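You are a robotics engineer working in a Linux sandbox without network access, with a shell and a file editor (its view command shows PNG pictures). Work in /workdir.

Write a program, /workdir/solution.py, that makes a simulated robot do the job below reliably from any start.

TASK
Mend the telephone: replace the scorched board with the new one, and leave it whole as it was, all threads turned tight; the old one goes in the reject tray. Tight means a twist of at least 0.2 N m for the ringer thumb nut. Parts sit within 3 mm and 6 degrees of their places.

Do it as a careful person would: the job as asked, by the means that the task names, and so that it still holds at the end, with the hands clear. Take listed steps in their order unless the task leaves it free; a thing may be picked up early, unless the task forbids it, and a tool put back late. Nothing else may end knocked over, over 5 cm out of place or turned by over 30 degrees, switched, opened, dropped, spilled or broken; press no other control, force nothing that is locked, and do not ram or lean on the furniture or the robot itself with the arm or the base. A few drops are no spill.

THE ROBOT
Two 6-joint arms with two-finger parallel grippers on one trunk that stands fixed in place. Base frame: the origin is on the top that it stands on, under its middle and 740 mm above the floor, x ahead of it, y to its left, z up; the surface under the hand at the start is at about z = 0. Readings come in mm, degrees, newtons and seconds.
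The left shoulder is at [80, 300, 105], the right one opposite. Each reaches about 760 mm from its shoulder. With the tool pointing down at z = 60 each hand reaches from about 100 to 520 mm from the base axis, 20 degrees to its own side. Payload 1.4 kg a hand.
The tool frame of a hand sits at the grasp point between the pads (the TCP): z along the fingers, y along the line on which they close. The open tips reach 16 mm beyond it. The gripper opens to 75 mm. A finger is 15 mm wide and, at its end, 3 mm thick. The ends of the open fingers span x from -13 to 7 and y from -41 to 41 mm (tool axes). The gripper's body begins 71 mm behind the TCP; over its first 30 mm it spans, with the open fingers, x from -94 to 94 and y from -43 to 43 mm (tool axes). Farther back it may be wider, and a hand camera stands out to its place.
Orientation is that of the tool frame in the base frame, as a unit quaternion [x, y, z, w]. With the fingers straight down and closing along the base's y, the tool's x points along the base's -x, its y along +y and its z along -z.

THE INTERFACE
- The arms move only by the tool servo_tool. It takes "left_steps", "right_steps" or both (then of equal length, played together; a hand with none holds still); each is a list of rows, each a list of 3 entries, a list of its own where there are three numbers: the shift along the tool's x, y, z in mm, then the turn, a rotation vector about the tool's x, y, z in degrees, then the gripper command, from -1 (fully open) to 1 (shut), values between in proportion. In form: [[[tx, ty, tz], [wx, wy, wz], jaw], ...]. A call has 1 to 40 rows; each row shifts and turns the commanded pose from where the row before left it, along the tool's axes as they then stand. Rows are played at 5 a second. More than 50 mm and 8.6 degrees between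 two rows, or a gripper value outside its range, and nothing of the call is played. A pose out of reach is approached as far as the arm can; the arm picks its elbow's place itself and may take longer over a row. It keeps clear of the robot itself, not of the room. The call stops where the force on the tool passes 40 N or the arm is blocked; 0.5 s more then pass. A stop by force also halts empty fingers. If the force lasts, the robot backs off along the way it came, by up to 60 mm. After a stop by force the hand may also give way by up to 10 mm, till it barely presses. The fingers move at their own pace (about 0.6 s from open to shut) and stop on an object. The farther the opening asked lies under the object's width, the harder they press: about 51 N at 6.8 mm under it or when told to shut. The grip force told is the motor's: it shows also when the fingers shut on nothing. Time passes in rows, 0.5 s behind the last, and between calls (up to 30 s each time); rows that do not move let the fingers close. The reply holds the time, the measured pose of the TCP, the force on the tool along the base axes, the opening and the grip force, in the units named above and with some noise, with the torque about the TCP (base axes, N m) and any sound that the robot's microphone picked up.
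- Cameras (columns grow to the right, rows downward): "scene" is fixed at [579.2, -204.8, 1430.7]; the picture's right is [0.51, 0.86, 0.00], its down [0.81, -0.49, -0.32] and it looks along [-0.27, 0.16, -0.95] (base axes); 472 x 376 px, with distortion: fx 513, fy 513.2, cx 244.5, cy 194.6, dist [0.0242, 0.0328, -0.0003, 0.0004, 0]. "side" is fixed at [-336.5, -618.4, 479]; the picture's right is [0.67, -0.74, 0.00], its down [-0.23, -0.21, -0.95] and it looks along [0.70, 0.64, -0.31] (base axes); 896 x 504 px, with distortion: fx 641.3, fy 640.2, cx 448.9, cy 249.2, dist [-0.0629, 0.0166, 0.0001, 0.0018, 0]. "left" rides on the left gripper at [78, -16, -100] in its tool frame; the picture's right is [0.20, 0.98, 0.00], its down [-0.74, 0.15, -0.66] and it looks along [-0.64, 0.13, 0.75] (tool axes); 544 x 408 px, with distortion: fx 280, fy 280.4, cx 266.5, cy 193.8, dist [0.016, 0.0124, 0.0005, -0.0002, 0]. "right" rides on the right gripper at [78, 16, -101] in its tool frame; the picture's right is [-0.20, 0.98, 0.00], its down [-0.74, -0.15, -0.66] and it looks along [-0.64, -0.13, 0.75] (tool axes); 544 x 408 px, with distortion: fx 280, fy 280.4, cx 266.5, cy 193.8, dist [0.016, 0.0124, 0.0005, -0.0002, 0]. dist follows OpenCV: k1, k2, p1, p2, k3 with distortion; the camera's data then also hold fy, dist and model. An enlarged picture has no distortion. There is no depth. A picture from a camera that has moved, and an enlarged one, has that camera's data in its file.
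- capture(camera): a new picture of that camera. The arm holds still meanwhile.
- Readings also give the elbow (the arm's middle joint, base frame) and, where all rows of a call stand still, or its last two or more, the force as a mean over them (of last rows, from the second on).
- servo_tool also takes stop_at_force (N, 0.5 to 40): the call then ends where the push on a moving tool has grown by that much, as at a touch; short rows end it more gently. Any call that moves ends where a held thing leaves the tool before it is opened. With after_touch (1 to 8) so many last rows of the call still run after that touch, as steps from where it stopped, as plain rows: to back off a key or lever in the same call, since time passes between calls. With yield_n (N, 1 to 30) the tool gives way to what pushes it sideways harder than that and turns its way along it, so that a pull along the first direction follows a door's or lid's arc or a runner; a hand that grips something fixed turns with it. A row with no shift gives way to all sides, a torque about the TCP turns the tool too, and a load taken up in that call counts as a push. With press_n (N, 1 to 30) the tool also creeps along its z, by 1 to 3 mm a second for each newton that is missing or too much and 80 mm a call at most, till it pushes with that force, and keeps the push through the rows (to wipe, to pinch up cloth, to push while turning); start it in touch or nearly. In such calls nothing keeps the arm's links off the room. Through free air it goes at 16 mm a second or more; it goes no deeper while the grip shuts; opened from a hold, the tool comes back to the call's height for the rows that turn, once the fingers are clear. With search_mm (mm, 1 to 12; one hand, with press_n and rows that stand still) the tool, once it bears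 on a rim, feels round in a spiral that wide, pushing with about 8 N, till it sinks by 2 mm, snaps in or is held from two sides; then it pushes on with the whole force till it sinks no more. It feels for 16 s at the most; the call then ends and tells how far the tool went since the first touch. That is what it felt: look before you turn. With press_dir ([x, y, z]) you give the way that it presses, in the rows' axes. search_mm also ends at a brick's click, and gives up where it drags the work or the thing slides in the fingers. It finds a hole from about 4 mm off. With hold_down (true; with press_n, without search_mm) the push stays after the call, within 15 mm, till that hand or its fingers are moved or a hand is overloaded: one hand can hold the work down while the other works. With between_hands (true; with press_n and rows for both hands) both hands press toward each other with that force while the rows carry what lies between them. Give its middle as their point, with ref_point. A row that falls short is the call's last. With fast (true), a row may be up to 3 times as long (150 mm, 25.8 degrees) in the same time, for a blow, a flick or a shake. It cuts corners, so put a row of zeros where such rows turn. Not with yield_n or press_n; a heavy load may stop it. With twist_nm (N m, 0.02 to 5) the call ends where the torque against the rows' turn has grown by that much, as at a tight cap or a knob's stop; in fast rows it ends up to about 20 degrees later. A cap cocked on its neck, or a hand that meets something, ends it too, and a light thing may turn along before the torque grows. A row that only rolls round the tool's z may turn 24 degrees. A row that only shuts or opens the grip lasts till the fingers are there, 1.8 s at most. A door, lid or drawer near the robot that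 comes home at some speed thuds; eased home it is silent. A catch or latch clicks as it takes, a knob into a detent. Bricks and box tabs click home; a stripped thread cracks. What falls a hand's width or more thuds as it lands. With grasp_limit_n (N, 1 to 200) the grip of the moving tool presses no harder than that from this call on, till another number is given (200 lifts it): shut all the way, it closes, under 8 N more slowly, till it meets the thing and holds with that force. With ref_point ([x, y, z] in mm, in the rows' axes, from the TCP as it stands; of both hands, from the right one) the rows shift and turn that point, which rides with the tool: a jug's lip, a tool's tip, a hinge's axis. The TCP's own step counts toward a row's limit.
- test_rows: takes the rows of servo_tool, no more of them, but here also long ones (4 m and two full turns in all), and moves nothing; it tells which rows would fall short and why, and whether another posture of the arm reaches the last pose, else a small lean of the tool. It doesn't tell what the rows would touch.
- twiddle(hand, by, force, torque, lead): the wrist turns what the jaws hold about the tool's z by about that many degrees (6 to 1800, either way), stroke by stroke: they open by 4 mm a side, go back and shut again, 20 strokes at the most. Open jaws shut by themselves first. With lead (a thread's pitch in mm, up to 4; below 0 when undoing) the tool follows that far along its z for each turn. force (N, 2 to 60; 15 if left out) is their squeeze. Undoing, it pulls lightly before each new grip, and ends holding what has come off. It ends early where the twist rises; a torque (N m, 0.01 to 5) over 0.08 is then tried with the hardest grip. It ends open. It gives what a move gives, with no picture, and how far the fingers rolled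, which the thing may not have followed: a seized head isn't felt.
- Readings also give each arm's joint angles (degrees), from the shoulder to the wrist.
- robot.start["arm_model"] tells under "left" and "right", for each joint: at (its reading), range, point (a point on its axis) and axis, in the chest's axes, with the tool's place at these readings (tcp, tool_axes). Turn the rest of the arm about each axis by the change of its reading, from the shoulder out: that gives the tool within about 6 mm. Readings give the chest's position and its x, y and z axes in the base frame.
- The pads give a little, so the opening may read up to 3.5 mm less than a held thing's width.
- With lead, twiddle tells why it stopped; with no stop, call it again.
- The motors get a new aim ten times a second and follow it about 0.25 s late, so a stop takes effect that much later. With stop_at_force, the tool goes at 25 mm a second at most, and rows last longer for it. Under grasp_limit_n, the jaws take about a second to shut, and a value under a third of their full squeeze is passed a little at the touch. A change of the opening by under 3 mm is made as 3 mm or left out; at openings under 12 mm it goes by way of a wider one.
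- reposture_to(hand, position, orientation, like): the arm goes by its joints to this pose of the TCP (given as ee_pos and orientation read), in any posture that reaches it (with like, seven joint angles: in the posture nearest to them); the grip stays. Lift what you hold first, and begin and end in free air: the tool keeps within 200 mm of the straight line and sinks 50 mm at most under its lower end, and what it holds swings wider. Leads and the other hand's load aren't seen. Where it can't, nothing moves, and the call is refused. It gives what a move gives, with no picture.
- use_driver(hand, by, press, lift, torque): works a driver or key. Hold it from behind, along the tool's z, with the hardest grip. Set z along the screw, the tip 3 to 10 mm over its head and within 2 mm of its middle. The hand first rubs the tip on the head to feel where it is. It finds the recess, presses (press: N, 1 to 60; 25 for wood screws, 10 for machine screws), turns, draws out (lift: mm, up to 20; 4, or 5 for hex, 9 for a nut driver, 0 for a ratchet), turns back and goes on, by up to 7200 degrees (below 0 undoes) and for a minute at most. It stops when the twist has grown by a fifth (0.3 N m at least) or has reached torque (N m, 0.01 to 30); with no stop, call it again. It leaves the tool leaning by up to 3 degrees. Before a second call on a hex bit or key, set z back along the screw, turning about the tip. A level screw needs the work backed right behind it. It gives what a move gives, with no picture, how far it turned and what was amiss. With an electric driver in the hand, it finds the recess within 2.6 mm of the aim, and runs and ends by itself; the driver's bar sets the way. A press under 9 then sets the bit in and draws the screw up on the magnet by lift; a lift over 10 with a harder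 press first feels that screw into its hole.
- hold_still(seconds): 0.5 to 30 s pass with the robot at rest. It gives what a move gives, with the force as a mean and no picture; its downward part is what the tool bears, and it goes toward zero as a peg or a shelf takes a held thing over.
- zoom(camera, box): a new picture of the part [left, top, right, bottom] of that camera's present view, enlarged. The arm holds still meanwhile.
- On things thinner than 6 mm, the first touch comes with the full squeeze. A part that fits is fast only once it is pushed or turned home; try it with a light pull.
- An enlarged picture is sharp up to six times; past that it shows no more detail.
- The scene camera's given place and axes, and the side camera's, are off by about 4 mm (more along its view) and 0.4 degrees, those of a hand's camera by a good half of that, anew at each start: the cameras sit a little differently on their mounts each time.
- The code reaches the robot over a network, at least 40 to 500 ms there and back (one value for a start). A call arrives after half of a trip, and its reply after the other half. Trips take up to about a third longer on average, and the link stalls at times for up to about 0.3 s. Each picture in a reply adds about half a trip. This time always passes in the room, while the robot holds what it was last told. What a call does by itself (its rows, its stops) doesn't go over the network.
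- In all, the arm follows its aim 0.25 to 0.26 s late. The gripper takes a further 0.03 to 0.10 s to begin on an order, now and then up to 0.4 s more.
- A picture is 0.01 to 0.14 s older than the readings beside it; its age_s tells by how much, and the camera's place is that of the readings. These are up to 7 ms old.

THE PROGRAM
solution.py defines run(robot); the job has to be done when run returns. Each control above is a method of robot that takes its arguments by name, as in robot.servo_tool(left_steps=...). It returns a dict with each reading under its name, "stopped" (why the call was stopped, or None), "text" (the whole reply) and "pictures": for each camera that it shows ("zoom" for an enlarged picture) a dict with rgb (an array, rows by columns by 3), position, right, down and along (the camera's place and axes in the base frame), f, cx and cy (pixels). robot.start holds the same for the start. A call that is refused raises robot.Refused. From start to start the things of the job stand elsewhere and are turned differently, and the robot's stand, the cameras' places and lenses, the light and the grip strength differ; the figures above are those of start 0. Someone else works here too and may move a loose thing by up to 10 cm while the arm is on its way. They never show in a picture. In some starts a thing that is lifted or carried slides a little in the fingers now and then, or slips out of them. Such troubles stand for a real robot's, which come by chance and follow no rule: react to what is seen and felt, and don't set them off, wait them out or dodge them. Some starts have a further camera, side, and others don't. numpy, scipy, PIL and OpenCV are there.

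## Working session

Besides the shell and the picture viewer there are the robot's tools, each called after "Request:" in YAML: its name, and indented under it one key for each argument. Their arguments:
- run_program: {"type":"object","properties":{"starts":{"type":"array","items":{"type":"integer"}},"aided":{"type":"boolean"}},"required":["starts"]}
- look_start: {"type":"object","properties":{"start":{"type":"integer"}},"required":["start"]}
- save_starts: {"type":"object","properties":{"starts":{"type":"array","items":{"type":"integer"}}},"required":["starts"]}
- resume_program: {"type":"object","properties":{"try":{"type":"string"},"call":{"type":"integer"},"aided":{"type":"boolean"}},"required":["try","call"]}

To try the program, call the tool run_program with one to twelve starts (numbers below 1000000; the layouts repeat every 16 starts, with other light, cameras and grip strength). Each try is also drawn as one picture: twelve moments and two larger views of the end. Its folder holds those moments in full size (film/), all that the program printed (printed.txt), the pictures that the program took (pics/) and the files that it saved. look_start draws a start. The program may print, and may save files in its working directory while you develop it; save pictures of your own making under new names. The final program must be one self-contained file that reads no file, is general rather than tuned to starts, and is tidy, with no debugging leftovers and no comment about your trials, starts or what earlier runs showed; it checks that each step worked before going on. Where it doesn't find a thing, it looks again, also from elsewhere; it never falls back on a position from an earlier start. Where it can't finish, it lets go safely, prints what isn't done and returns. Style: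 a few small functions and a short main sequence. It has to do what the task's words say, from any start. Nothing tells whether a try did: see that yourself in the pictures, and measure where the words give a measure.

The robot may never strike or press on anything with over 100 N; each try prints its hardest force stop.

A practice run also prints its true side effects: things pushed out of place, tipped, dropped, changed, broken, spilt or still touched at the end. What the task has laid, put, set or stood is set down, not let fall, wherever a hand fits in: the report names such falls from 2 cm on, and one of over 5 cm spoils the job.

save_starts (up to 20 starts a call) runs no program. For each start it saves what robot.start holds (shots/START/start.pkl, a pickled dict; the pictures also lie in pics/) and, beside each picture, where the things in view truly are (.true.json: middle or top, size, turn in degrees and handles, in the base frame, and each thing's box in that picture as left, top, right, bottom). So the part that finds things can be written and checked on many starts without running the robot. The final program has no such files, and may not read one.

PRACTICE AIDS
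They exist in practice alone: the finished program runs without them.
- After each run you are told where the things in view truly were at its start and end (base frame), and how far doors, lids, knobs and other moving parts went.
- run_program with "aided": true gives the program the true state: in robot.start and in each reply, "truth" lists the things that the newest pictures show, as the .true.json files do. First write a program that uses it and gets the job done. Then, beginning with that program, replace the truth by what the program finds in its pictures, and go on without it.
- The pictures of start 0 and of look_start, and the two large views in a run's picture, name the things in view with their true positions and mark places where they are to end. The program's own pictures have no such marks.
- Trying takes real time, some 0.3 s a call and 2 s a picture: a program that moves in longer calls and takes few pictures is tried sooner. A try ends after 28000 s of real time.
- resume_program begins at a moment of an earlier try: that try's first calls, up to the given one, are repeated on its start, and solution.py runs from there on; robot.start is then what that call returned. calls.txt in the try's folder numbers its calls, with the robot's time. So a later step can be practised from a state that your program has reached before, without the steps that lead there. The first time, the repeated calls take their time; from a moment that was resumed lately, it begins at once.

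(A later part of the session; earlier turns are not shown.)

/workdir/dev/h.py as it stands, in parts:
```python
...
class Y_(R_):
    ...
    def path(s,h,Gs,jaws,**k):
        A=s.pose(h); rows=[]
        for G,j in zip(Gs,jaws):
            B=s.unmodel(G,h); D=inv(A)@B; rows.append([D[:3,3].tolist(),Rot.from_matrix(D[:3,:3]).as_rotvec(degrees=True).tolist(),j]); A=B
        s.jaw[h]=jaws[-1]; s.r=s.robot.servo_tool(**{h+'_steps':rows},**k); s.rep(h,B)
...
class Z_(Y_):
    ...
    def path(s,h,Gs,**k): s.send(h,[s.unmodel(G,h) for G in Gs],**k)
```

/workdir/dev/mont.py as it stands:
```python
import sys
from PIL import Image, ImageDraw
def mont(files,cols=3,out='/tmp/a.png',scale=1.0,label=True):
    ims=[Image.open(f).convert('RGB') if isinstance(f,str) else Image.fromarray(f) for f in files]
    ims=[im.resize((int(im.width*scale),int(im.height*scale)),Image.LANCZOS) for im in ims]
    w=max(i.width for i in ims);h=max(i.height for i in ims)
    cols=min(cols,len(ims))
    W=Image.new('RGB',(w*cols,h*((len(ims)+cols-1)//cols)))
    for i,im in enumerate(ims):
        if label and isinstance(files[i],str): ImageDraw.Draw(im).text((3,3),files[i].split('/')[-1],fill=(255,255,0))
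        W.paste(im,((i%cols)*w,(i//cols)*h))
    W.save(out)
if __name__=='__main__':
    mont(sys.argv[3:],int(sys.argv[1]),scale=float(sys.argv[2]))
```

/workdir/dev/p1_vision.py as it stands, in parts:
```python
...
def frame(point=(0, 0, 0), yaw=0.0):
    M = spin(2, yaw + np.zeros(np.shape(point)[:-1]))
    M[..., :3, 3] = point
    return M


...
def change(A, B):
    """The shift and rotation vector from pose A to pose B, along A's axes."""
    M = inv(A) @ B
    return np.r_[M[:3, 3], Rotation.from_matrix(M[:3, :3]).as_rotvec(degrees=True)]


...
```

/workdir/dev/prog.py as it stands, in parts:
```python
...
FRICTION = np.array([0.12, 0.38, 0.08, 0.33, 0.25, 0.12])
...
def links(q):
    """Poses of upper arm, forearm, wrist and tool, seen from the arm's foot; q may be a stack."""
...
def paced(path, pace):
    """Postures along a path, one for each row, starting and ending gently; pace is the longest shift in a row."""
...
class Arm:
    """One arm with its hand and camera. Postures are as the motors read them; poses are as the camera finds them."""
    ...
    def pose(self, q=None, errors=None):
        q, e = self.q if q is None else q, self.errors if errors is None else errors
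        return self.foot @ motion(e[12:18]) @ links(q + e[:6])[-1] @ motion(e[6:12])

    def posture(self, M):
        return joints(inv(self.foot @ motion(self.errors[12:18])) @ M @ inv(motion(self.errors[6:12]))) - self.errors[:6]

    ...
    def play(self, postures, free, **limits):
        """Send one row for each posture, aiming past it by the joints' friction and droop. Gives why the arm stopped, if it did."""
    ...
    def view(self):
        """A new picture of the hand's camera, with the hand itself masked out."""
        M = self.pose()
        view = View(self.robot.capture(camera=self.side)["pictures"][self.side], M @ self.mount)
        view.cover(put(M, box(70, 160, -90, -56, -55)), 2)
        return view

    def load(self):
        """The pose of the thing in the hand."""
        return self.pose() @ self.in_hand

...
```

```bash
cd /workdir/runs/019_start0 && cut -c1-200 log.txt | head -70; ls dbg/*.jpg | tr '\n' ' '
```

```text
   0     0  survey
   9    20  {'tray': [348.3, -261.1, -89.8], 'pad': [263.5, 409.5, -88.7], 'new board': [263.5, 409.5, -88.7], 'base': [272.0, 60.8, -90.8], 'leaflet': [587.8, 172.5, -87.1]} [730. 610.]
   9    20  ==== STEP 0 bring_near new board real 23
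   9    20  plan_places new board
   9    20  ==== STEP 1 put_aside handset real 35
   9    20  reach_for handset left tilt18
   9    20   train base
  10    20    fingers left [0.64] [-1.0, -1.1, 0.1, 0.0, -0.0, -0.0]
  12    43   look base [0.18 0.47 0.46] [0.38 0.55] moved [-5.6, 5.4, -0.7, 0.0, 0.1, -4.7] arm [-15.7, -0.5, 4.7] T[5.6, 7.5, -0.7, -4.5] 0
  14    45   look base [0.5  0.5  0.49] [0.62 0.62] moved [-0.4, -1.5, -0.3, -0.0, 0.0, -0.4] arm [-1.1, -1.6, -0.0] T[5.1, 6.0, -0.3, -4.9] 0
  16    47   look base [0.5 0.5 0.5] [0.55 0.55] moved [1.3, -0.4, -0.2, -0.0, 0.0, -0.1] arm [-0.8, 0.1, 0.0] T[6.4, 5.5, -0.2, -4.9] 0
  17    49   settle 1 [-0.5, 0.0, -0.6, -0.2, -0.3, 0.2]
  23    56   settle 5 [-0.3, 0.8, 0.8, 0.0, -0.1, -0.1]
  24    57  jaws 0 -> 33.6 [-0.2, -0.1, -0.0]
  25    57  look base [0.41 0.26 0.41] [0.57 0.56] moved [0.4, 0.1, 0.2, -0.1, 0.1, -0.5] arm [0.4, 0.1, -0.0] T[6.7, 5.5, 0.2, -5.4] 0
  25    57  lift
  28    62   settle 2 [-0.0, 0.8, -0.3, -0.4, -0.3, -0.1]
  29    62   held handset [0.52] slid [-0.7, -0.4, -0.0, 0.3, 0.7, 0.1] o 33.6 T[10.6, 6.3, 0.3, -4.9] 0
  29    62  carry
  30    70  set_down
  31    70   held handset [0.41] slid [-0.5, -0.0, -0.4, -0.1, -0.8, -0.4] o 33.6 T[12.7, -15.8, 1.9, -5.1] 1
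  36    76   settle 5 [-1.4, 0.8, -0.5, -0.4, -0.3, 0.1]
  37    78   touch_down 0.5
  39    80   jaws 52 -> 51.5 [0.1, -0.1, 0.1]
  39    80   withdraw handset
  42    84   look handset [0.48 0.48 0.49] [0.87 0.87] moved [0.7, -1.4, 0.0, 0.0, 0.0, 0.3] arm [0.8, 0.7, 0.7] T[12.7, -15.7, 0.0, -5.0] 0
  42    84  ==== STEP 2 put_aside housing real 98
  42    84  plan_places housing
  42    84  reach_for housing right tilt18
  42    84   train base
  43    84    fingers right [0.68] [0.7, -0.1, -2.7, -0.0, 0.0, -0.0]
  46   108   look base [0.1  0.48 0.48] [0.39 0.77] moved [-2.6, 1.1, -0.6, -0.1, -0.0, 2.7] arm [10.0, -9.3, 0.7] T[4.3, 6.9, -0.6, -2.7] 0
  48   110   look base [0.48 0.48 0.48] [0.7 0.7] moved [-0.0, -0.0, -0.0, -0.1, 0.0, -0.0] arm [-0.1, -0.7, -0.2] T[4.3, 6.9, -0.0, -2.8] 0
  51   114   settle 3 [0.3, -0.6, 0.5, 0.4, 0.2, 0.2]
  57   120   settle 5 [-1.2, -2.1, -1.6, 0.4, -0.2, -0.0]
  58   122  jaws 0 -> 21.6 [-0.0, 0.4, -0.1]
  59   122  look base [0.46 0.13 0.46] [0.68 0.61] moved [0.8, 0.8, 0.1, 0.0, 0.0, -0.1] arm [-0.6, 1.1, 0.3] T[5.1, 7.6, 0.1, -2.8] 0
  59   122  lift
  60   124     !  ['heard: pop']
  65   130   settle 5 [-2.1, -1.6, 3.7, -0.2, -0.2, 0.0]
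  66   130   held housing [0.43] slid [-0.5, 1.0, 0.3, -0.4, 0.5, 0.2] o 21.6 T[4.3, 7.7, 2.0, -2.7] 0
  66   130  carry
  68   141  set_down
  69   141   held housing [0.45] slid [0.1, 0.0, -0.1, 0.0, 0.0, -0.0] o 21.6 T[-6.9, 8.9, 5.7, -2.8] 1
  70   143   settle 1 [-0.3, 0.2, 0.1, -0.1, 0.3, 0.3]
  71   145   touch_down 4.4
  73   148   jaws 32 -> 31.7 [0.0, -0.2, 0.1]
  73   148   withdraw housing
  76   152   LOST housing [0.45 0.45 0.45] [0.45 0.45 0.45]
  76   152  EXC Traceback (most recent call last):
  File "/workdir/dev/wrap.py", line 114, in run
    try: prog.run(p); L('DONE')
         ~~~~~~~~^^^
  File "/workdir/dev/prog.py", line 1381, in run
    attempt(bench, step, name)
    ~~~~~~~^^^^^^^^^^^^^^^^^^^
  File "/workdir/dev/wrap.py", line 98, in attempt
    return att(bench,step,name)
  File "/workdir/dev/prog.py", line 1374, in attempt
    step(bench, name)
    ~~~~^^^^^^^^^^^^^
  File "/workdir/dev/prog.py", line 1351, in put_aside
    set_down(bench, grip.arm, goal)
    ~~~~~~~~^^^^^^^^^^^^^^^^^^^^^^^
  File "/workdir/dev/wrap.py", line 27, in g
    try: r=f(*a,**k)
           ~^^^^^^^^
  File "/workdir/dev/prog.py", line 1154, in set_down
    look(bench, arm, name)
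    ~~~~^^^^^^^^^^^^^^^^^^
dbg/v0012_base.jpg dbg/v0014_base.jpg dbg/v0016_base.jpg dbg/v0025_base.jpg dbg/v0029_held_handset.jpg dbg/v0031_held_handset.jpg dbg/v0042_handset.jpg dbg/v0046_base.jpg dbg/v0048_base.jpg dbg/v0059_base.jpg dbg/v0066_held_housing.jpg dbg/v0069_held_housing.jpg dbg/v0076_lost_housing.jpg 
```

```bash
cd /workdir/runs/019_start0 && python3 /workdir/dev/mont.py 3 0.75 dbg/v0012_base.jpg dbg/v0031_held_handset.jpg dbg/v0059_base.jpg dbg/v0066_held_housing.jpg dbg/v0069_held_housing.jpg dbg/v0076_lost_housing.jpg
```

```text
(no output)
```

View /tmp/a.png

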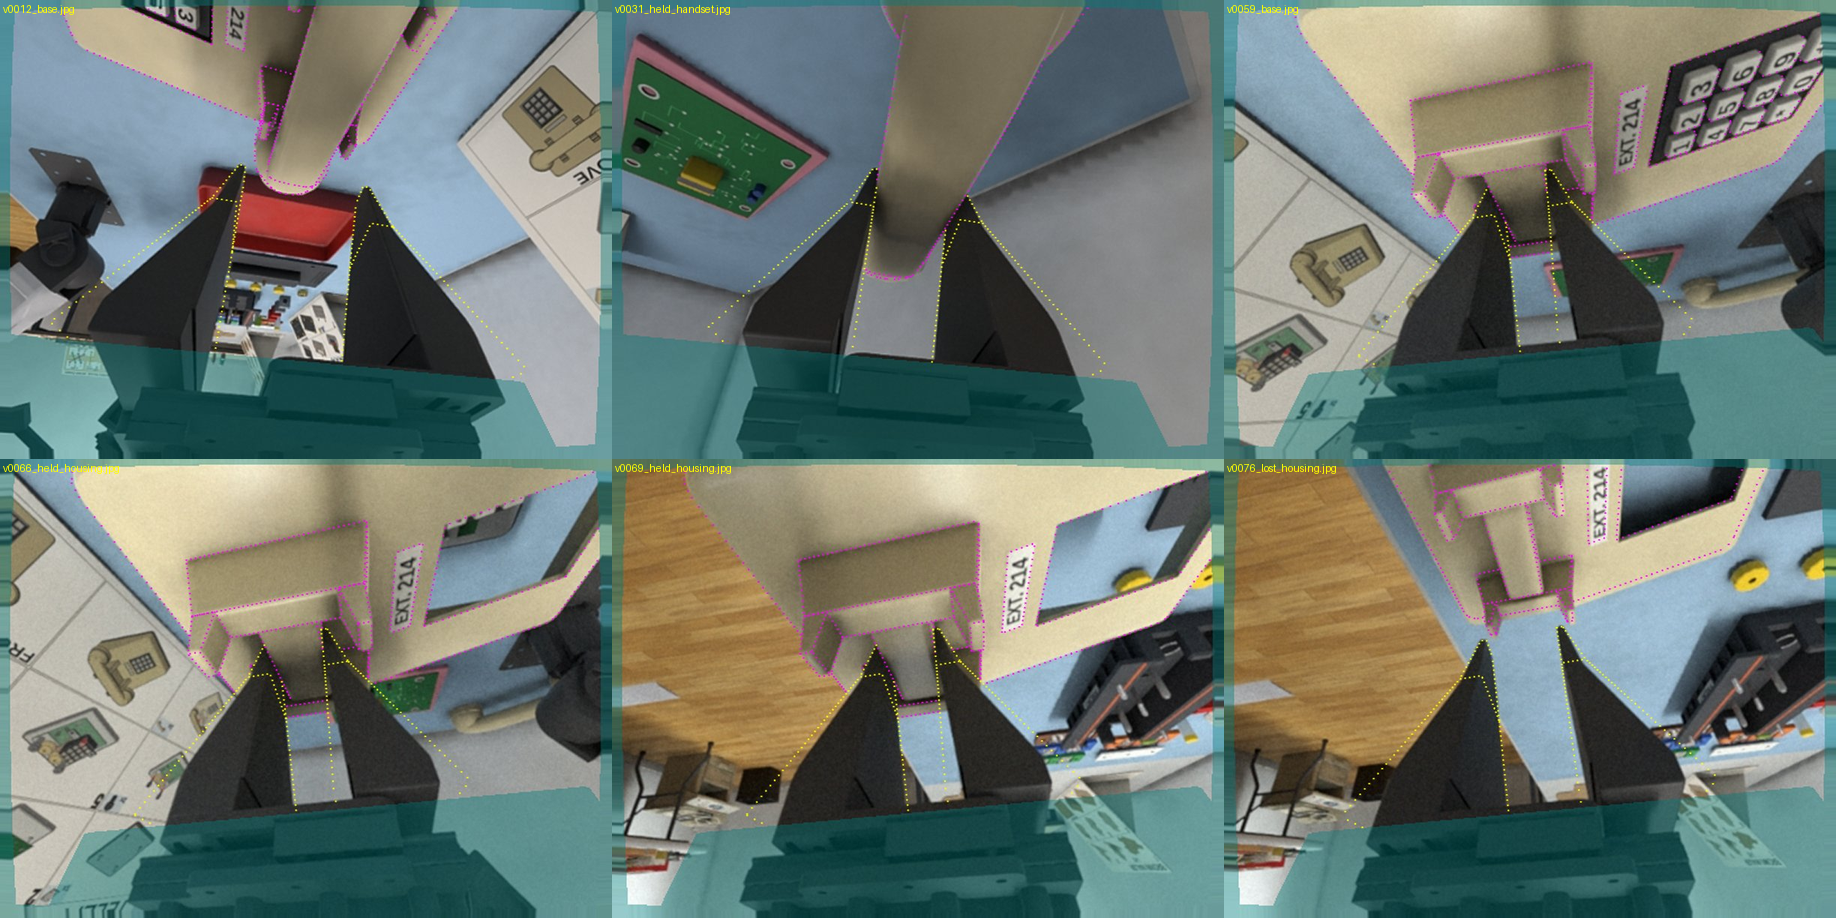

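```bash
cd /workdir/dev && cat > t14.py <<'E'
from dv import *
mv=sum((pickle.load(open(f,'rb')) for f in sys.argv[1:]),[])
def jac(q):
    M=links(q)[-1]; J=[]
    for k in range(6):
        x=change(M,links(q+np.eye(6)[k]*1e-3)[-1])/np.radians(1e-3); J.append(np.r_[M[:3,:3]@x[:3]/1000,np.radians(M[:3,:3]@x[3:])])
    return np.array(J)
D=np.array([m[2]-m[3] for m in mv]); Tq=np.array([-jac(m[3])@np.r_[m[4],m[5]] for m in mv])
for k in range(6):
    A=np.c_[np.radians(D[:,k]),np.ones(len(D))]; x,res=np.linalg.lstsq(A,Tq[:,k],rcond=None)[:2]; print(k,x,np.sqrt(res/len(D)),np.std(Tq[:,k]).round(2))
if len(sys.argv)==2:
  for a,m,d,t in list(zip(mv,mv[1:],D[1:],Tq[1:]))[6:34]: print(m[0],m[6],int(m[8]),'dq',(m[3]-a[3]).clip(-9,9).round(2),'aim-q',d.round(2),'droop',m[10].round(2))
E
python3 t14.py ../runs/019_start0/moves.pkl
```

```text
0 [ 2.98 -0.  ] [0.2] 0.2
1 [33.26 -0.07] [0.41] 0.5
2 [54.75  0.16] [0.39] 0.61
3 [-3.33 -0.  ] [0.28] 0.28
4 [3.61 0.  ] [0.1] 0.1
5 [ 0.93 -0.  ] [0.04] 0.04
13 None 1 dq [ 1.66  1.32 -0.58  2.89  0.77  6.34] aim-q [0.24 0.14 0.08 0.16 0.15 0.54] droop [ 0.12 -0.24  0.16 -0.17 -0.1   0.42]
15 None 1 dq [ 0.45 -0.82  6.55 -5.9  -0.36  0.65] aim-q [ 0.21 -0.66  0.51 -0.51 -0.24  0.17] droop [ 0.09 -0.28  0.43 -0.18  0.01  0.05]
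17 None 1 dq [-0.17 -0.4   2.04 -1.71  0.05 -0.42] aim-q [-0.05 -0.35  0.25 -0.22  0.39 -0.24] droop [ 0.07  0.03  0.17  0.11  0.14 -0.12]
18 None 0 dq [-0.03  0.01  4.55 -4.17  0.31 -0.29] aim-q [-0.07  0.54 -0.25  0.1   0.21 -0.14] droop [ 0.07  0.03  0.17  0.11  0.14 -0.12]
19 None 1 dq [-0.    0.01 -0.01 -0.    0.01 -0.09] aim-q [-0.06  0.53 -0.25  0.1   0.2  -0.06] droop [ 0.06  0.15 -0.33  0.43 -0.05  0.06]
20 None 1 dq [-0.02  0.39 -0.45  1.09 -0.43  0.24] aim-q [-0.04  0.27 -0.45 -0.01 -0.06  0.13] droop [ 0.08 -0.11 -0.37 -0.34  0.19  0.01]
21 None 1 dq [-0.08 -0.42 -0.03 -1.22  0.69 -0.32] aim-q [ 0.04 -0.33 -0.46 -0.22  0.    0.15] droop [ 0.16  0.05 -0.38  0.11 -0.25  0.27]
22 None 1 dq [ 0.15  0.12 -0.16  0.66 -0.64  0.35] aim-q [ 0.21  0.46 -0.29  0.23 -0.31  0.3 ] droop [ 0.09  0.08 -0.21 -0.1  -0.06  0.18]
23 None 1 dq [-0.02  0.25  0.05 -0.34  0.12 -0.19] aim-q [-0.07  0.22 -0.03 -0.31  0.26  0.16] droop [ 0.05 -0.16 -0.11  0.02  0.01  0.28]
24 None 0 dq [-0.04  0.   -0.03  0.03 -0.    0.12] aim-q [-0.02  0.22  0.   -0.34  0.27  0.03] droop [ 0.05 -0.16 -0.11  0.02  0.01  0.28]
26 handset 0 dq [-0.08  1.01 -3.78  4.64  0.17  0.24] aim-q [ 0.03 -0.63 -0.7  -0.14  0.09  0.18] droop [ 0.05 -0.16 -0.11  0.02  0.01  0.28]
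27 handset 1 dq [-0.05  0.7  -7.72  6.77  0.09 -0.  ] aim-q [ 0.12 -0.4  -0.83  0.01 -0.01  0.22] droop [ 0.24 -0.78 -0.75 -0.32 -0.26  0.1 ]
28 handset 1 dq [ 0.3  -0.92 -0.29 -0.84 -0.34 -0.29] aim-q [ 0.24 -0.87 -1.17 -0.14 -0.44  0.08] droop [ 0.12 -0.49 -1.09  0.19 -0.19  0.2 ]
30 handset 1 dq [ 9.   -9.    9.   -4.55  0.54  4.89] aim-q [ 0.31 -0.11 -0.5  -0.35 -0.44  0.18] droop [ 0.19  0.27 -0.58 -0.02 -0.19  0.3 ]
32 handset 1 dq [ 1.04  1.89  9.   -9.   -0.66  0.79] aim-q [ 0.06  0.   -0.35 -0.26 -0.55 -0.07] droop [-0.06 -0.38 -0.43  0.07 -0.3  -0.19]
33 handset 1 dq [-0.12 -0.8   0.21  0.39 -0.08 -0.29] aim-q [-0.32 -0.61 -0.42  0.1  -0.58 -0.5 ] droop [-0.2  -0.23 -0.5  -0.23 -0.33 -0.38]
34 handset 1 dq [-0.32  0.43  0.04 -0.67  0.06 -0.46] aim-q [-0.13 -0.13 -0.68 -0.19 -0.64 -0.24] droop [-0.01 -0.51 -0.6   0.14 -0.39 -0.12]
35 handset 1 dq [ 0.39 -0.24 -0.05  0.72 -0.11  0.33] aim-q [-0.09 -0.92 -0.74  0.12 -0.64 -0.07] droop [-0.21 -0.54 -0.66 -0.21 -0.39 -0.19]
36 handset 1 dq [-0.37 -0.36 -0.04 -0.64  0.01 -0.28] aim-q [-0.15 -0.57 -0.75 -0.26 -0.64 -0.09] droop [-0.03 -0.19 -0.67  0.07 -0.39  0.03]
37 handset 0 dq [ 0.3   0.54  2.11 -2.84  0.03  0.03] aim-q [-0.01  1.04  0.87 -1.77 -0.68  0.37] droop [-0.03 -0.19 -0.67  0.07 -0.39  0.03]
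38 handset 0 dq [ 0.14 -0.08 -0.05  0.15 -0.01  0.04] aim-q [-0.14  0.08  0.05 -0.15  0.01 -0.04] droop [0. 0. 0. 0. 0. 0.]
39 None 0 dq [ 0.   -0.02  0.03 -0.01 -0.    0.  ] aim-q [-0.15  0.1   0.01 -0.14  0.01 -0.04] droop [0. 0. 0. 0. 0. 0.]
40 None 1 dq [ 0.27 -0.93 -3.49  4.73  0.03  0.31] aim-q [-0.18 -0.31 -0.27  0.12 -0.03 -0.34] droop [-0.3   0.07 -0.19 -0.21 -0.03 -0.34]
41 None 1 dq [-0.65 -0.21 -9.    9.    0.04 -0.65] aim-q [-0.16  0.33 -0.55  0.21 -0.08 -0.24] droop [-0.04 -0.05 -0.47 -0.12 -0.08 -0.12]
44 None 1 dq [-9.   -8.13 -9.    5.97  9.   -9.  ] aim-q [-0.98  0.07 -0.18 -0.19  0.64 -1.17] droop [-0.86  0.45 -0.1   0.14  0.39 -1.05]
45 None 1 dq [ 9.    9.   -9.   -1.62  9.   -9.  ] aim-q [ 0.04  0.49 -0.64  0.21  0.34 -0.48] droop [-0.08  0.11 -0.56  0.54  0.09 -0.36]
47 None 1 dq [ 0.44 -0.52  8.23 -8.48  3.43 -3.61] aim-q [ 0.14  0.45 -0.57  0.31  0.3  -0.28] droop [ 0.02  0.07 -0.65  0.64  0.05 -0.16]
49 None 1 dq [ 0.07 -0.39  1.67 -1.35  0.22  0.03] aim-q [ 0.17 -0.3  -0.36  0.16  0.22  0.16] droop [ 0.05  0.08 -0.44  0.49 -0.03  0.04]
```

```bash
cd /workdir && cat > solution.py <<'E'
import sys; sys.path.insert(0,'/workdir/dev')
from dv import *
def run(robot):
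    log=open('log.txt','w'); P=lambda *a:print(*a,file=log,flush=True)
    prog.FRICTION[:]=0
    for side in ('left','right'):
        a=Arm(robot,side); q0=a.q+(0,-10,0,0,0,0)
        def go(path): 
            t=time.time(); a.play(path,False); return time.time()-t
        go(paced(np.array([a.q,q0+(-20*a.sign,-10,0,-10,20,40)]),35))
        t=go(paced(np.array([a.goal,q0]),35)); P(side,'fast',a.goal-a.q,round(t,2))
        for k in range(2): t=go([q0]); P('  rest',a.goal-a.q,round(t,2))
        for n,amp in ((10,1),(3,1),(3,.3)):
            r=[]
            for s in (1,-1,1,-1): t=go(np.linspace(a.goal,q0+s*(amp+np.array([.12,.38,.08,.3,.25,.12])),n+1)[1:]); r.append(a.goal-a.q)
            r=np.array(r); P(n,amp,'F',(r[::2].mean(0)-r[1::2].mean(0))/2,'d',r.mean(0),'rep',abs(r[:2]-r[2:]).max(0),round(t,2))
        A=np.array([.3,.7,.25,.6,.5,.3])
        for s in (1,-1):
            go([q0+s*2]*2); t=go([q0+A*(1-k/14)*(1,1,-1,-1)[k%4] for k in range(15)]); P('dither',a.goal-a.q,round(t,2))
        t=go([q0]*40); P('40 rows',a.goal-a.q,round(t,2)); t=time.time(); a.view(); P('pic',round(time.time()-t,2))
E
```

```text
(no output)
```

Request:
run_program:
  starts: [0,21]
  aided: true

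```text
start 0: the program ran to its end; ended at 91 s after 44 calls; force stops 0; side effects: none; picture: runs/020_start0/film.png
truly, at the start (base frame, mm): telephone base middle [270.0, 72.0, 16.0], turned -91.0 degrees; new board middle [262.0, 423.0, 20.0], turned -88.0 degrees; telephone keypad middle [220.0, 73.0, 41.0], turned -91.0 degrees; telephone handset middle [322.0, 71.0, 95.0], turned -91.0 degrees; telephone housing middle [270.0, 72.0, 62.0], turned -91.0 degrees; reject tray top [345.0, -250.0, 4.0], turned -90.0 degrees; reject tray middle [345.0, -250.0, 16.0], turned -90.0 degrees; leaflet middle [576.0, 180.0, 133.0], turned -87.0 degrees; antistatic pad middle [262.0, 422.0, 4.0], turned -91.0 degrees; closure cover middle [365.0, -505.0, 22.0], turned 0.0 degrees; cover thumb nut middle [359.0, -640.0, 8.0], turned 90.0 degrees; tray thumb nut middle [485.0, -640.0, 8.0], turned 90.0 degrees; cover thumb nut middle [297.0, -640.0, 8.0], turned 90.0 degrees; cover thumb nut middle [235.0, -640.0, 8.0], turned 90.0 degrees
truly, at the end (base frame, mm): telephone base middle [270.0, 72.0, 16.0], turned -91.0 degrees; new board middle [262.0, 423.0, 20.0], turned -88.0 degrees; telephone keypad middle [220.0, 73.0, 41.0], turned -91.0 degrees; telephone handset middle [322.0, 71.0, 95.0], turned -91.0 degrees; telephone housing middle [270.0, 72.0, 62.0], turned -91.0 degrees; reject tray top [345.0, -250.0, 4.0], turned -90.0 degrees; reject tray middle [345.0, -250.0, 16.0], turned -90.0 degrees; leaflet middle [576.0, 180.0, 133.0], turned -87.0 degrees; antistatic pad middle [262.0, 422.0, 4.0], turned -91.0 degrees; closure cover middle [365.0, -505.0, 22.0], turned 0.0 degrees; cover thumb nut middle [359.0, -640.0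, 8.0], turned 90.0 degrees; cover thumb nut middle [297.0, -640.0, 8.0], turned 90.0 degrees; tray thumb nut middle [485.0, -640.0, 8.0], turned 90.0 degrees; cover thumb nut middle [235.0, -640.0, 8.0], turned 90.0 degrees

start 21: the program ran to its end; ended at 91 s after 44 calls; force stops 0; side effects: none; picture: runs/020_start21/film.png
truly, at the start (base frame, mm): telephone base middle [225.0, 547.0, 16.0], turned -44.0 degrees; new board middle [181.0, 888.0, 20.0], turned -75.0 degrees; telephone keypad middle [190.0, 511.0, 41.0], turned -44.0 degrees; telephone handset middle [261.0, 585.0, 95.0], turned -44.0 degrees; telephone housing middle [225.0, 547.0, 62.0], turned -44.0 degrees; scorched board middle [228.0, 551.0, 30.0], turned -44.0 degrees; reject tray top [345.0, 250.0, 4.0], turned -90.0 degrees; reject tray middle [345.0, 250.0, 16.0], turned -90.0 degrees; cover thumb nut middle [421.0, -140.0, 8.0], turned 90.0 degrees; cover thumb nut middle [359.0, -140.0, 8.0], turned 90.0 degrees; tray thumb nut middle [485.0, -140.0, 8.0], turned 90.0 degrees; cover thumb nut middle [297.0, -140.0, 8.0], turned 90.0 degrees; leaflet middle [629.0, -340.0, 133.0], turned -90.0 degrees; cover thumb nut middle [235.0, -140.0, 8.0], turned 90.0 degrees; earth link middle [420.0, -555.0, 20.0], turned -90.0 degrees; desiccant cartridge middle [495.0, -555.0, 23.0], turned 90.0 degrees
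truly, at the end (base frame, mm): telephone base middle [225.0, 547.0, 16.0], turned -44.0 degrees; new board middle [181.0, 888.0, 20.0], turned -75.0 degrees; telephone keypad middle [190.0, 511.0, 41.0], turned -44.0 degrees; telephone handset middle [261.0, 585.0, 95.0], turned -44.0 degrees; telephone housing middle [225.0, 547.0, 62.0], turned -44.0 degrees; scorched board middle [228.0, 551.0, 30.0], turned -44.0 degrees; reject tray top [345.0, 250.0, 4.0], turned -90.0 degrees; reject tray middle [345.0, 250.0, 16.0], turned -90.0 degrees; cover thumb nut middle [359.0, -140.0, 8.0], turned 90.0 degrees; cover thumb nut middle [421.0, -140.0, 8.0], turned 90.0 degrees; cover thumb nut middle [297.0, -140.0, 8.0], turned 90.0 degrees; tray thumb nut middle [485.0, -140.0, 8.0], turned 90.0 degrees; leaflet middle [629.0, -340.0, 133.0], turned -90.0 degrees; cover thumb nut middle [235.0, -140.0, 8.0], turned 90.0 degrees; earth link middle [420.0, -555.0, 20.0], turned -90.0 degrees; desiccant cartridge middle [495.0, -555.0, 23.0], turned 90.0 degrees
```

```bash
cd /workdir/runs && cat 020_*/log.txt; stat -c '%w %y %n' 020_*/log.txt
```

```text
left fast [ 0.36  0.12 -0.01  0.32 -0.33  0.01] 1.54
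  rest [ 0.31  0.14 -0.01  0.3  -0.32 -0.04] 0.83
  rest [ 0.31  0.14 -0.01  0.3  -0.32 -0.04] 0.41
10 1 F [0.29 0.31 0.05 0.2  0.07 0.1 ] d [ 0.01 -0.05  0.12 -0.03 -0.03  0.04] rep [0.07 0.32 0.26 0.39 0.12 0.25] 1.28
3 1 F [0.08 0.28 0.3  0.12 0.19 0.19] d [ 0.06  0.33 -0.59  0.26  0.02  0.02] rep [0.11 0.13 0.1  0.18 0.21 0.28] 0.67
3 0.3 F [0.11 0.28 0.28 0.17 0.29 0.14] d [ 0.05 -0.06 -0.11  0.1  -0.06  0.24] rep [0.07 0.31 0.41 0.45 0.14 0.29] 0.75
dither [ 0.01 -0.09 -0.12  0.08  0.03  0.26] 1.7
dither [ 0.02 -0.07 -0.15  0.09  0.04  0.16] 1.93
40 rows [ 0.   -0.11 -0.06  0.03  0.04  0.14] 3.91
pic 0.79
right fast [-0.13  0.43 -0.18  0.18 -0.26 -0.07] 1.8
  rest [-0.16  0.39 -0.22  0.15 -0.26 -0.1 ] 0.71
  rest [-0.16  0.39 -0.22  0.15 -0.26 -0.1 ] 0.4
10 1 F [0.23 0.34 0.16 0.14 0.25 0.17] d [-0.02 -0.08  0.08 -0.15 -0.13  0.02] rep [0.3  0.15 0.31 0.39 0.39 0.38] 1.29
3 1 F [0.2  0.36 0.16 0.24 0.34 0.29] d [-0.2  -0.19  0.25 -0.21  0.08 -0.23] rep [0.13 0.19 0.22 0.6  0.13 0.41] 0.61
3 0.3 F [0.14 0.3  0.24 0.24 0.29 0.18] d [-0.05 -0.2   0.06 -0.08  0.    0.04] rep [0.2  0.36 0.37 0.41 0.26 0.3 ] 0.6
dither [-0.18 -0.19  0.03 -0.08 -0.04  0.02] 1.72
dither [-0.14 -0.32  0.22 -0.14  0.07  0.07] 2.04
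40 rows [-0.15 -0.29  0.15 -0.11  0.06  0.17] 3.67
pic 0.78
left fast [ 0.18  0.22 -0.05  0.15 -0.16 -0.27] 1.55
  rest [ 0.14  0.25 -0.08  0.16 -0.16 -0.3 ] 0.68
  rest [ 0.14  0.25 -0.08  0.16 -0.16 -0.3 ] 0.41
10 1 F [0.19 0.34 0.14 0.22 0.21 0.07] d [-0.09 -0.16 -0.03 -0.04  0.09 -0.11] rep [0.28 0.21 0.26 0.16 0.26 0.26] 1.28
3 1 F [ 0.12  0.29  0.26  0.23  0.32 -0.06] d [ 0.01  0.24 -0.4   0.13  0.04 -0.02] rep [0.21 0.21 0.34 0.25 0.23 0.31] 0.7
3 0.3 F [0.21 0.36 0.18 0.14 0.22 0.21] d [ 0.08  0.14 -0.36  0.14 -0.15  0.01] rep [0.16 0.1  0.18 0.11 0.14 0.14] 0.64
dither [-0.11  0.16 -0.35  0.17 -0.05  0.03] 1.7
dither [ 0.   -0.11 -0.08 -0.06 -0.06  0.14] 1.76
40 rows [ 0.   -0.11 -0.08 -0.06 -0.06  0.14] 3.83
pic 0.77
right fast [-0.17  0.29 -0.2   0.24 -0.01 -0.31] 1.49
  rest [-0.07  0.21 -0.23  0.12 -0.13 -0.33] 0.84
  rest [-0.07  0.18 -0.19  0.11 -0.13 -0.33] 0.51
10 1 F [0.11 0.36 0.18 0.22 0.32 0.07] d [-0.02 -0.05  0.06 -0.04  0.04  0.01] rep [0.26 0.25 0.16 0.26 0.33 0.36] 1.29
3 1 F [0.1  0.27 0.29 0.16 0.38 0.01] d [-0.08  0.04 -0.    0.02  0.17 -0.15] rep [0.25 0.07 0.08 0.06 0.23 0.24] 0.63
3 0.3 F [0.22 0.38 0.24 0.23 0.2  0.22] d [-0.04 -0.08  0.   -0.01  0.11 -0.14] rep [0.04 0.14 0.26 0.08 0.24 0.13] 0.77
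dither [-0.12  0.02 -0.1   0.06  0.08 -0.02] 1.94
dither [-0.13  0.05 -0.05 -0.13  0.2  -0.14] 1.98
40 rows [-0.14  0.02  0.01 -0.17  0.19 -0.03] 3.25
pic 0.76
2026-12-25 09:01:01.848150129 +0000 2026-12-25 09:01:52.972152285 +0000 020_start0/log.txt
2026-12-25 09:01:00.828150086 +0000 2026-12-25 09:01:52.632152271 +0000 020_start21/log.txt
```

```bash
cd /workdir && cat > solution.py <<'E'
import sys; sys.path.insert(0,'/workdir/dev')
from dv import *
def run(robot):
    log=open('log.txt','w'); P=lambda *a:print(*a,file=log,flush=True)
    prog.FRICTION[:]=0
    a=Arm(robot,'left'); q0=a.q+(0,-10,0,0,0,0); a.play(paced(np.array([a.q,q0]),35),False); M=a.pose(q0)
    for ax in range(3):
        out=[];qs=[]
        for d in [*np.arange(.4,4.1,.4),*np.arange(3.6,-2.1,-.4)]:
            a.play([a.posture(frame(np.eye(3)[ax]*d)@M)],False); out.append(a.pose()[:3,3]-M[:3,3]); qs.append(a.goal-a.q)
        P(ax); P(np.array(out).T.round(1))
        if ax==2: P(np.array(qs).T.round(1))
        a.play([q0],False)
E
```

```text
(no output)
```

Request:
run_program:
  starts: [0]
  aided: true

```text
start 0: the program ran to its end; ended at 63 s after 79 calls; force stops 0; side effects: none; picture: runs/021_start0/film.png
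truly, at the start (base frame, mm): telephone base middle [270.0, 72.0, 16.0], turned -91.0 degrees; new board middle [262.0, 423.0, 20.0], turned -88.0 degrees; telephone keypad middle [220.0, 73.0, 41.0], turned -91.0 degrees; telephone handset middle [322.0, 71.0, 95.0], turned -91.0 degrees; telephone housing middle [270.0, 72.0, 62.0], turned -91.0 degrees; reject tray top [345.0, -250.0, 4.0], turned -90.0 degrees; reject tray middle [345.0, -250.0, 16.0], turned -90.0 degrees; leaflet middle [576.0, 180.0, 133.0], turned -87.0 degrees; antistatic pad middle [262.0, 422.0, 4.0], turned -91.0 degrees; closure cover middle [365.0, -505.0, 22.0], turned 0.0 degrees; cover thumb nut middle [359.0, -640.0, 8.0], turned 90.0 degrees; tray thumb nut middle [485.0, -640.0, 8.0], turned 90.0 degrees; cover thumb nut middle [297.0, -640.0, 8.0], turned 90.0 degrees; cover thumb nut middle [235.0, -640.0, 8.0], turned 90.0 degrees
truly, at the end (base frame, mm): telephone base middle [270.0, 72.0, 16.0], turned -91.0 degrees; new board middle [262.0, 423.0, 20.0], turned -88.0 degrees; telephone keypad middle [220.0, 73.0, 41.0], turned -91.0 degrees; telephone handset middle [322.0, 71.0, 95.0], turned -91.0 degrees; telephone housing middle [270.0, 72.0, 62.0], turned -91.0 degrees; reject tray top [345.0, -250.0, 4.0], turned -90.0 degrees; reject tray middle [345.0, -250.0, 16.0], turned -90.0 degrees; leaflet middle [576.0, 180.0, 133.0], turned -87.0 degrees; closure cover middle [365.0, -505.0, 22.0], turned 0.0 degrees; antistatic pad middle [262.0, 422.0, 4.0], turned -91.0 degrees; cover thumb nut middle [359.0, -640.0, 8.0], turned 90.0 degrees; tray thumb nut middle [485.0, -640.0, 8.0], turned 90.0 degrees; cover thumb nut middle [297.0, -640.0, 8.0], turned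 90.0 degrees; cover thumb nut middle [235.0, -640.0, 8.0], turned 90.0 degrees
```

```bash
cd /workdir/runs && cat 021_*/log.txt
```

```text
0
[[-0.   0.4  0.4  0.9  1.2  1.7  1.7  1.9  2.6  2.7  2.7  2.6  2.7  2.6  2.6  1.9  1.7  1.7  1.7  1.5  0.7  0.7 -0.1 -1.5 -1.6]
 [-0.1  0.1 -0.   0.1 -0.   0.4  0.1  0.1 -0.1 -0.1 -0.1 -0.3 -0.3 -0.2 -0.2 -1.2 -0.3 -0.3 -0.3 -0.5 -0.4 -0.4 -0.4 -0.5 -0.3]
 [-2.2 -1.8 -1.8 -0.9 -0.2 -0.4 -0.5 -0.6 -0.3 -0.3 -0.3 -0.3 -0.3 -0.3 -0.3 -1.  -1.  -1.  -1.  -0.8 -0.6 -0.6 -0.5 -1.2 -1.2]]
1
[[-1.3 -1.3 -1.2 -0.7 -0.7 -0.7 -0.7 -0.7 -0.7 -0.7 -0.7 -0.7 -0.7 -0.7 -0.6 -0.6 -0.6 -0.4 -0.2 -0.2 -0.2 -0.2 -0.4 -0.4 -0.4]
 [-0.3 -0.   0.3  1.2  1.2  1.4  2.4  2.4  2.4  2.7  2.7  2.7  2.4  2.4  1.9  2.1  2.1  2.   1.4  1.4  1.3  1.3 -0.  -0.  -1.5]
 [-1.  -0.9 -0.7  0.1  0.1  0.1 -0.2 -0.1 -0.1 -0.4 -0.5 -0.4 -0.4 -0.4 -0.4 -0.4 -0.3 -0.1 -0.2 -0.2 -0.2 -0.2 -0.1 -0.1 -0.1]]
2
[[-0.8 -0.8 -1.1 -0.7 -0.7 -0.5 -0.4 -0.4 -0.9 -0.7 -0.7 -0.7 -0.7 -0.6 -0.6 -0.4 -0.4 -0.8 -0.8 -0.9 -1.5 -1.  -1.1 -1.  -1.1]
 [-0.3 -0.4 -0.5 -0.2 -0.2 -0.3 -0.  -0.   0.1 -0.  -0.4 -0.7 -0.6 -0.7 -0.4 -0.  -0.4 -0.4 -0.4 -0.4  0.3 -1.  -0.1 -0.1 -0.1]
 [-0.3 -0.2  1.1  1.6  1.6  2.3  3.5  3.5  3.4  3.8  3.8  3.8  3.8  3.3  3.2  2.2  2.3  1.1  1.1  1.  -1.4 -1.5 -1.6 -1.7 -1.7]]
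[[ 0.   0.   0.1  0.   0.   0.  -0.  -0.  -0.  -0.   0.   0.1  0.1  0.1  0.  -0.   0.   0.   0.   0.  -0.   0.1  0.   0.   0. ]
 [-0.   0.   0.   0.   0.1  0.1  0.   0.1 -0.   0.1  0.   0.1  0.1  0.1 -0.1 -0.1 -0.1 -0.1 -0.1 -0.1 -0.2 -0.1 -0.2 -0.2 -0.2]
 [-0.2 -0.3 -0.1 -0.1 -0.2 -0.2  0.1 -0.  -0.  -0.1  0.  -0.   0.1  0.1  0.3  0.2  0.4  0.1  0.3  0.3 -0.  -0.1  0.1  0.3  0.3]
 [-0.1 -0.  -0.2 -0.1 -0.   0.  -0.2 -0.1 -0.2 -0.1 -0.2 -0.1 -0.2 -0.2 -0.4 -0.3 -0.4 -0.3 -0.4 -0.5 -0.4 -0.2 -0.4 -0.5 -0.6]
 [ 0.   0.   0.   0.   0.   0.   0.   0.  -0.1  0.   0.   0.   0.   0.   0.   0.   0.   0.   0.   0.  -0.1  0.  -0.1 -0.1 -0.1]
 [ 0.2  0.2  0.2  0.1  0.1  0.2  0.1  0.1  0.2  0.1  0.2  0.1  0.1  0.1  0.2  0.1  0.2  0.2  0.1  0.1  0.1  0.2  0.2  0.2  0.2]]
```

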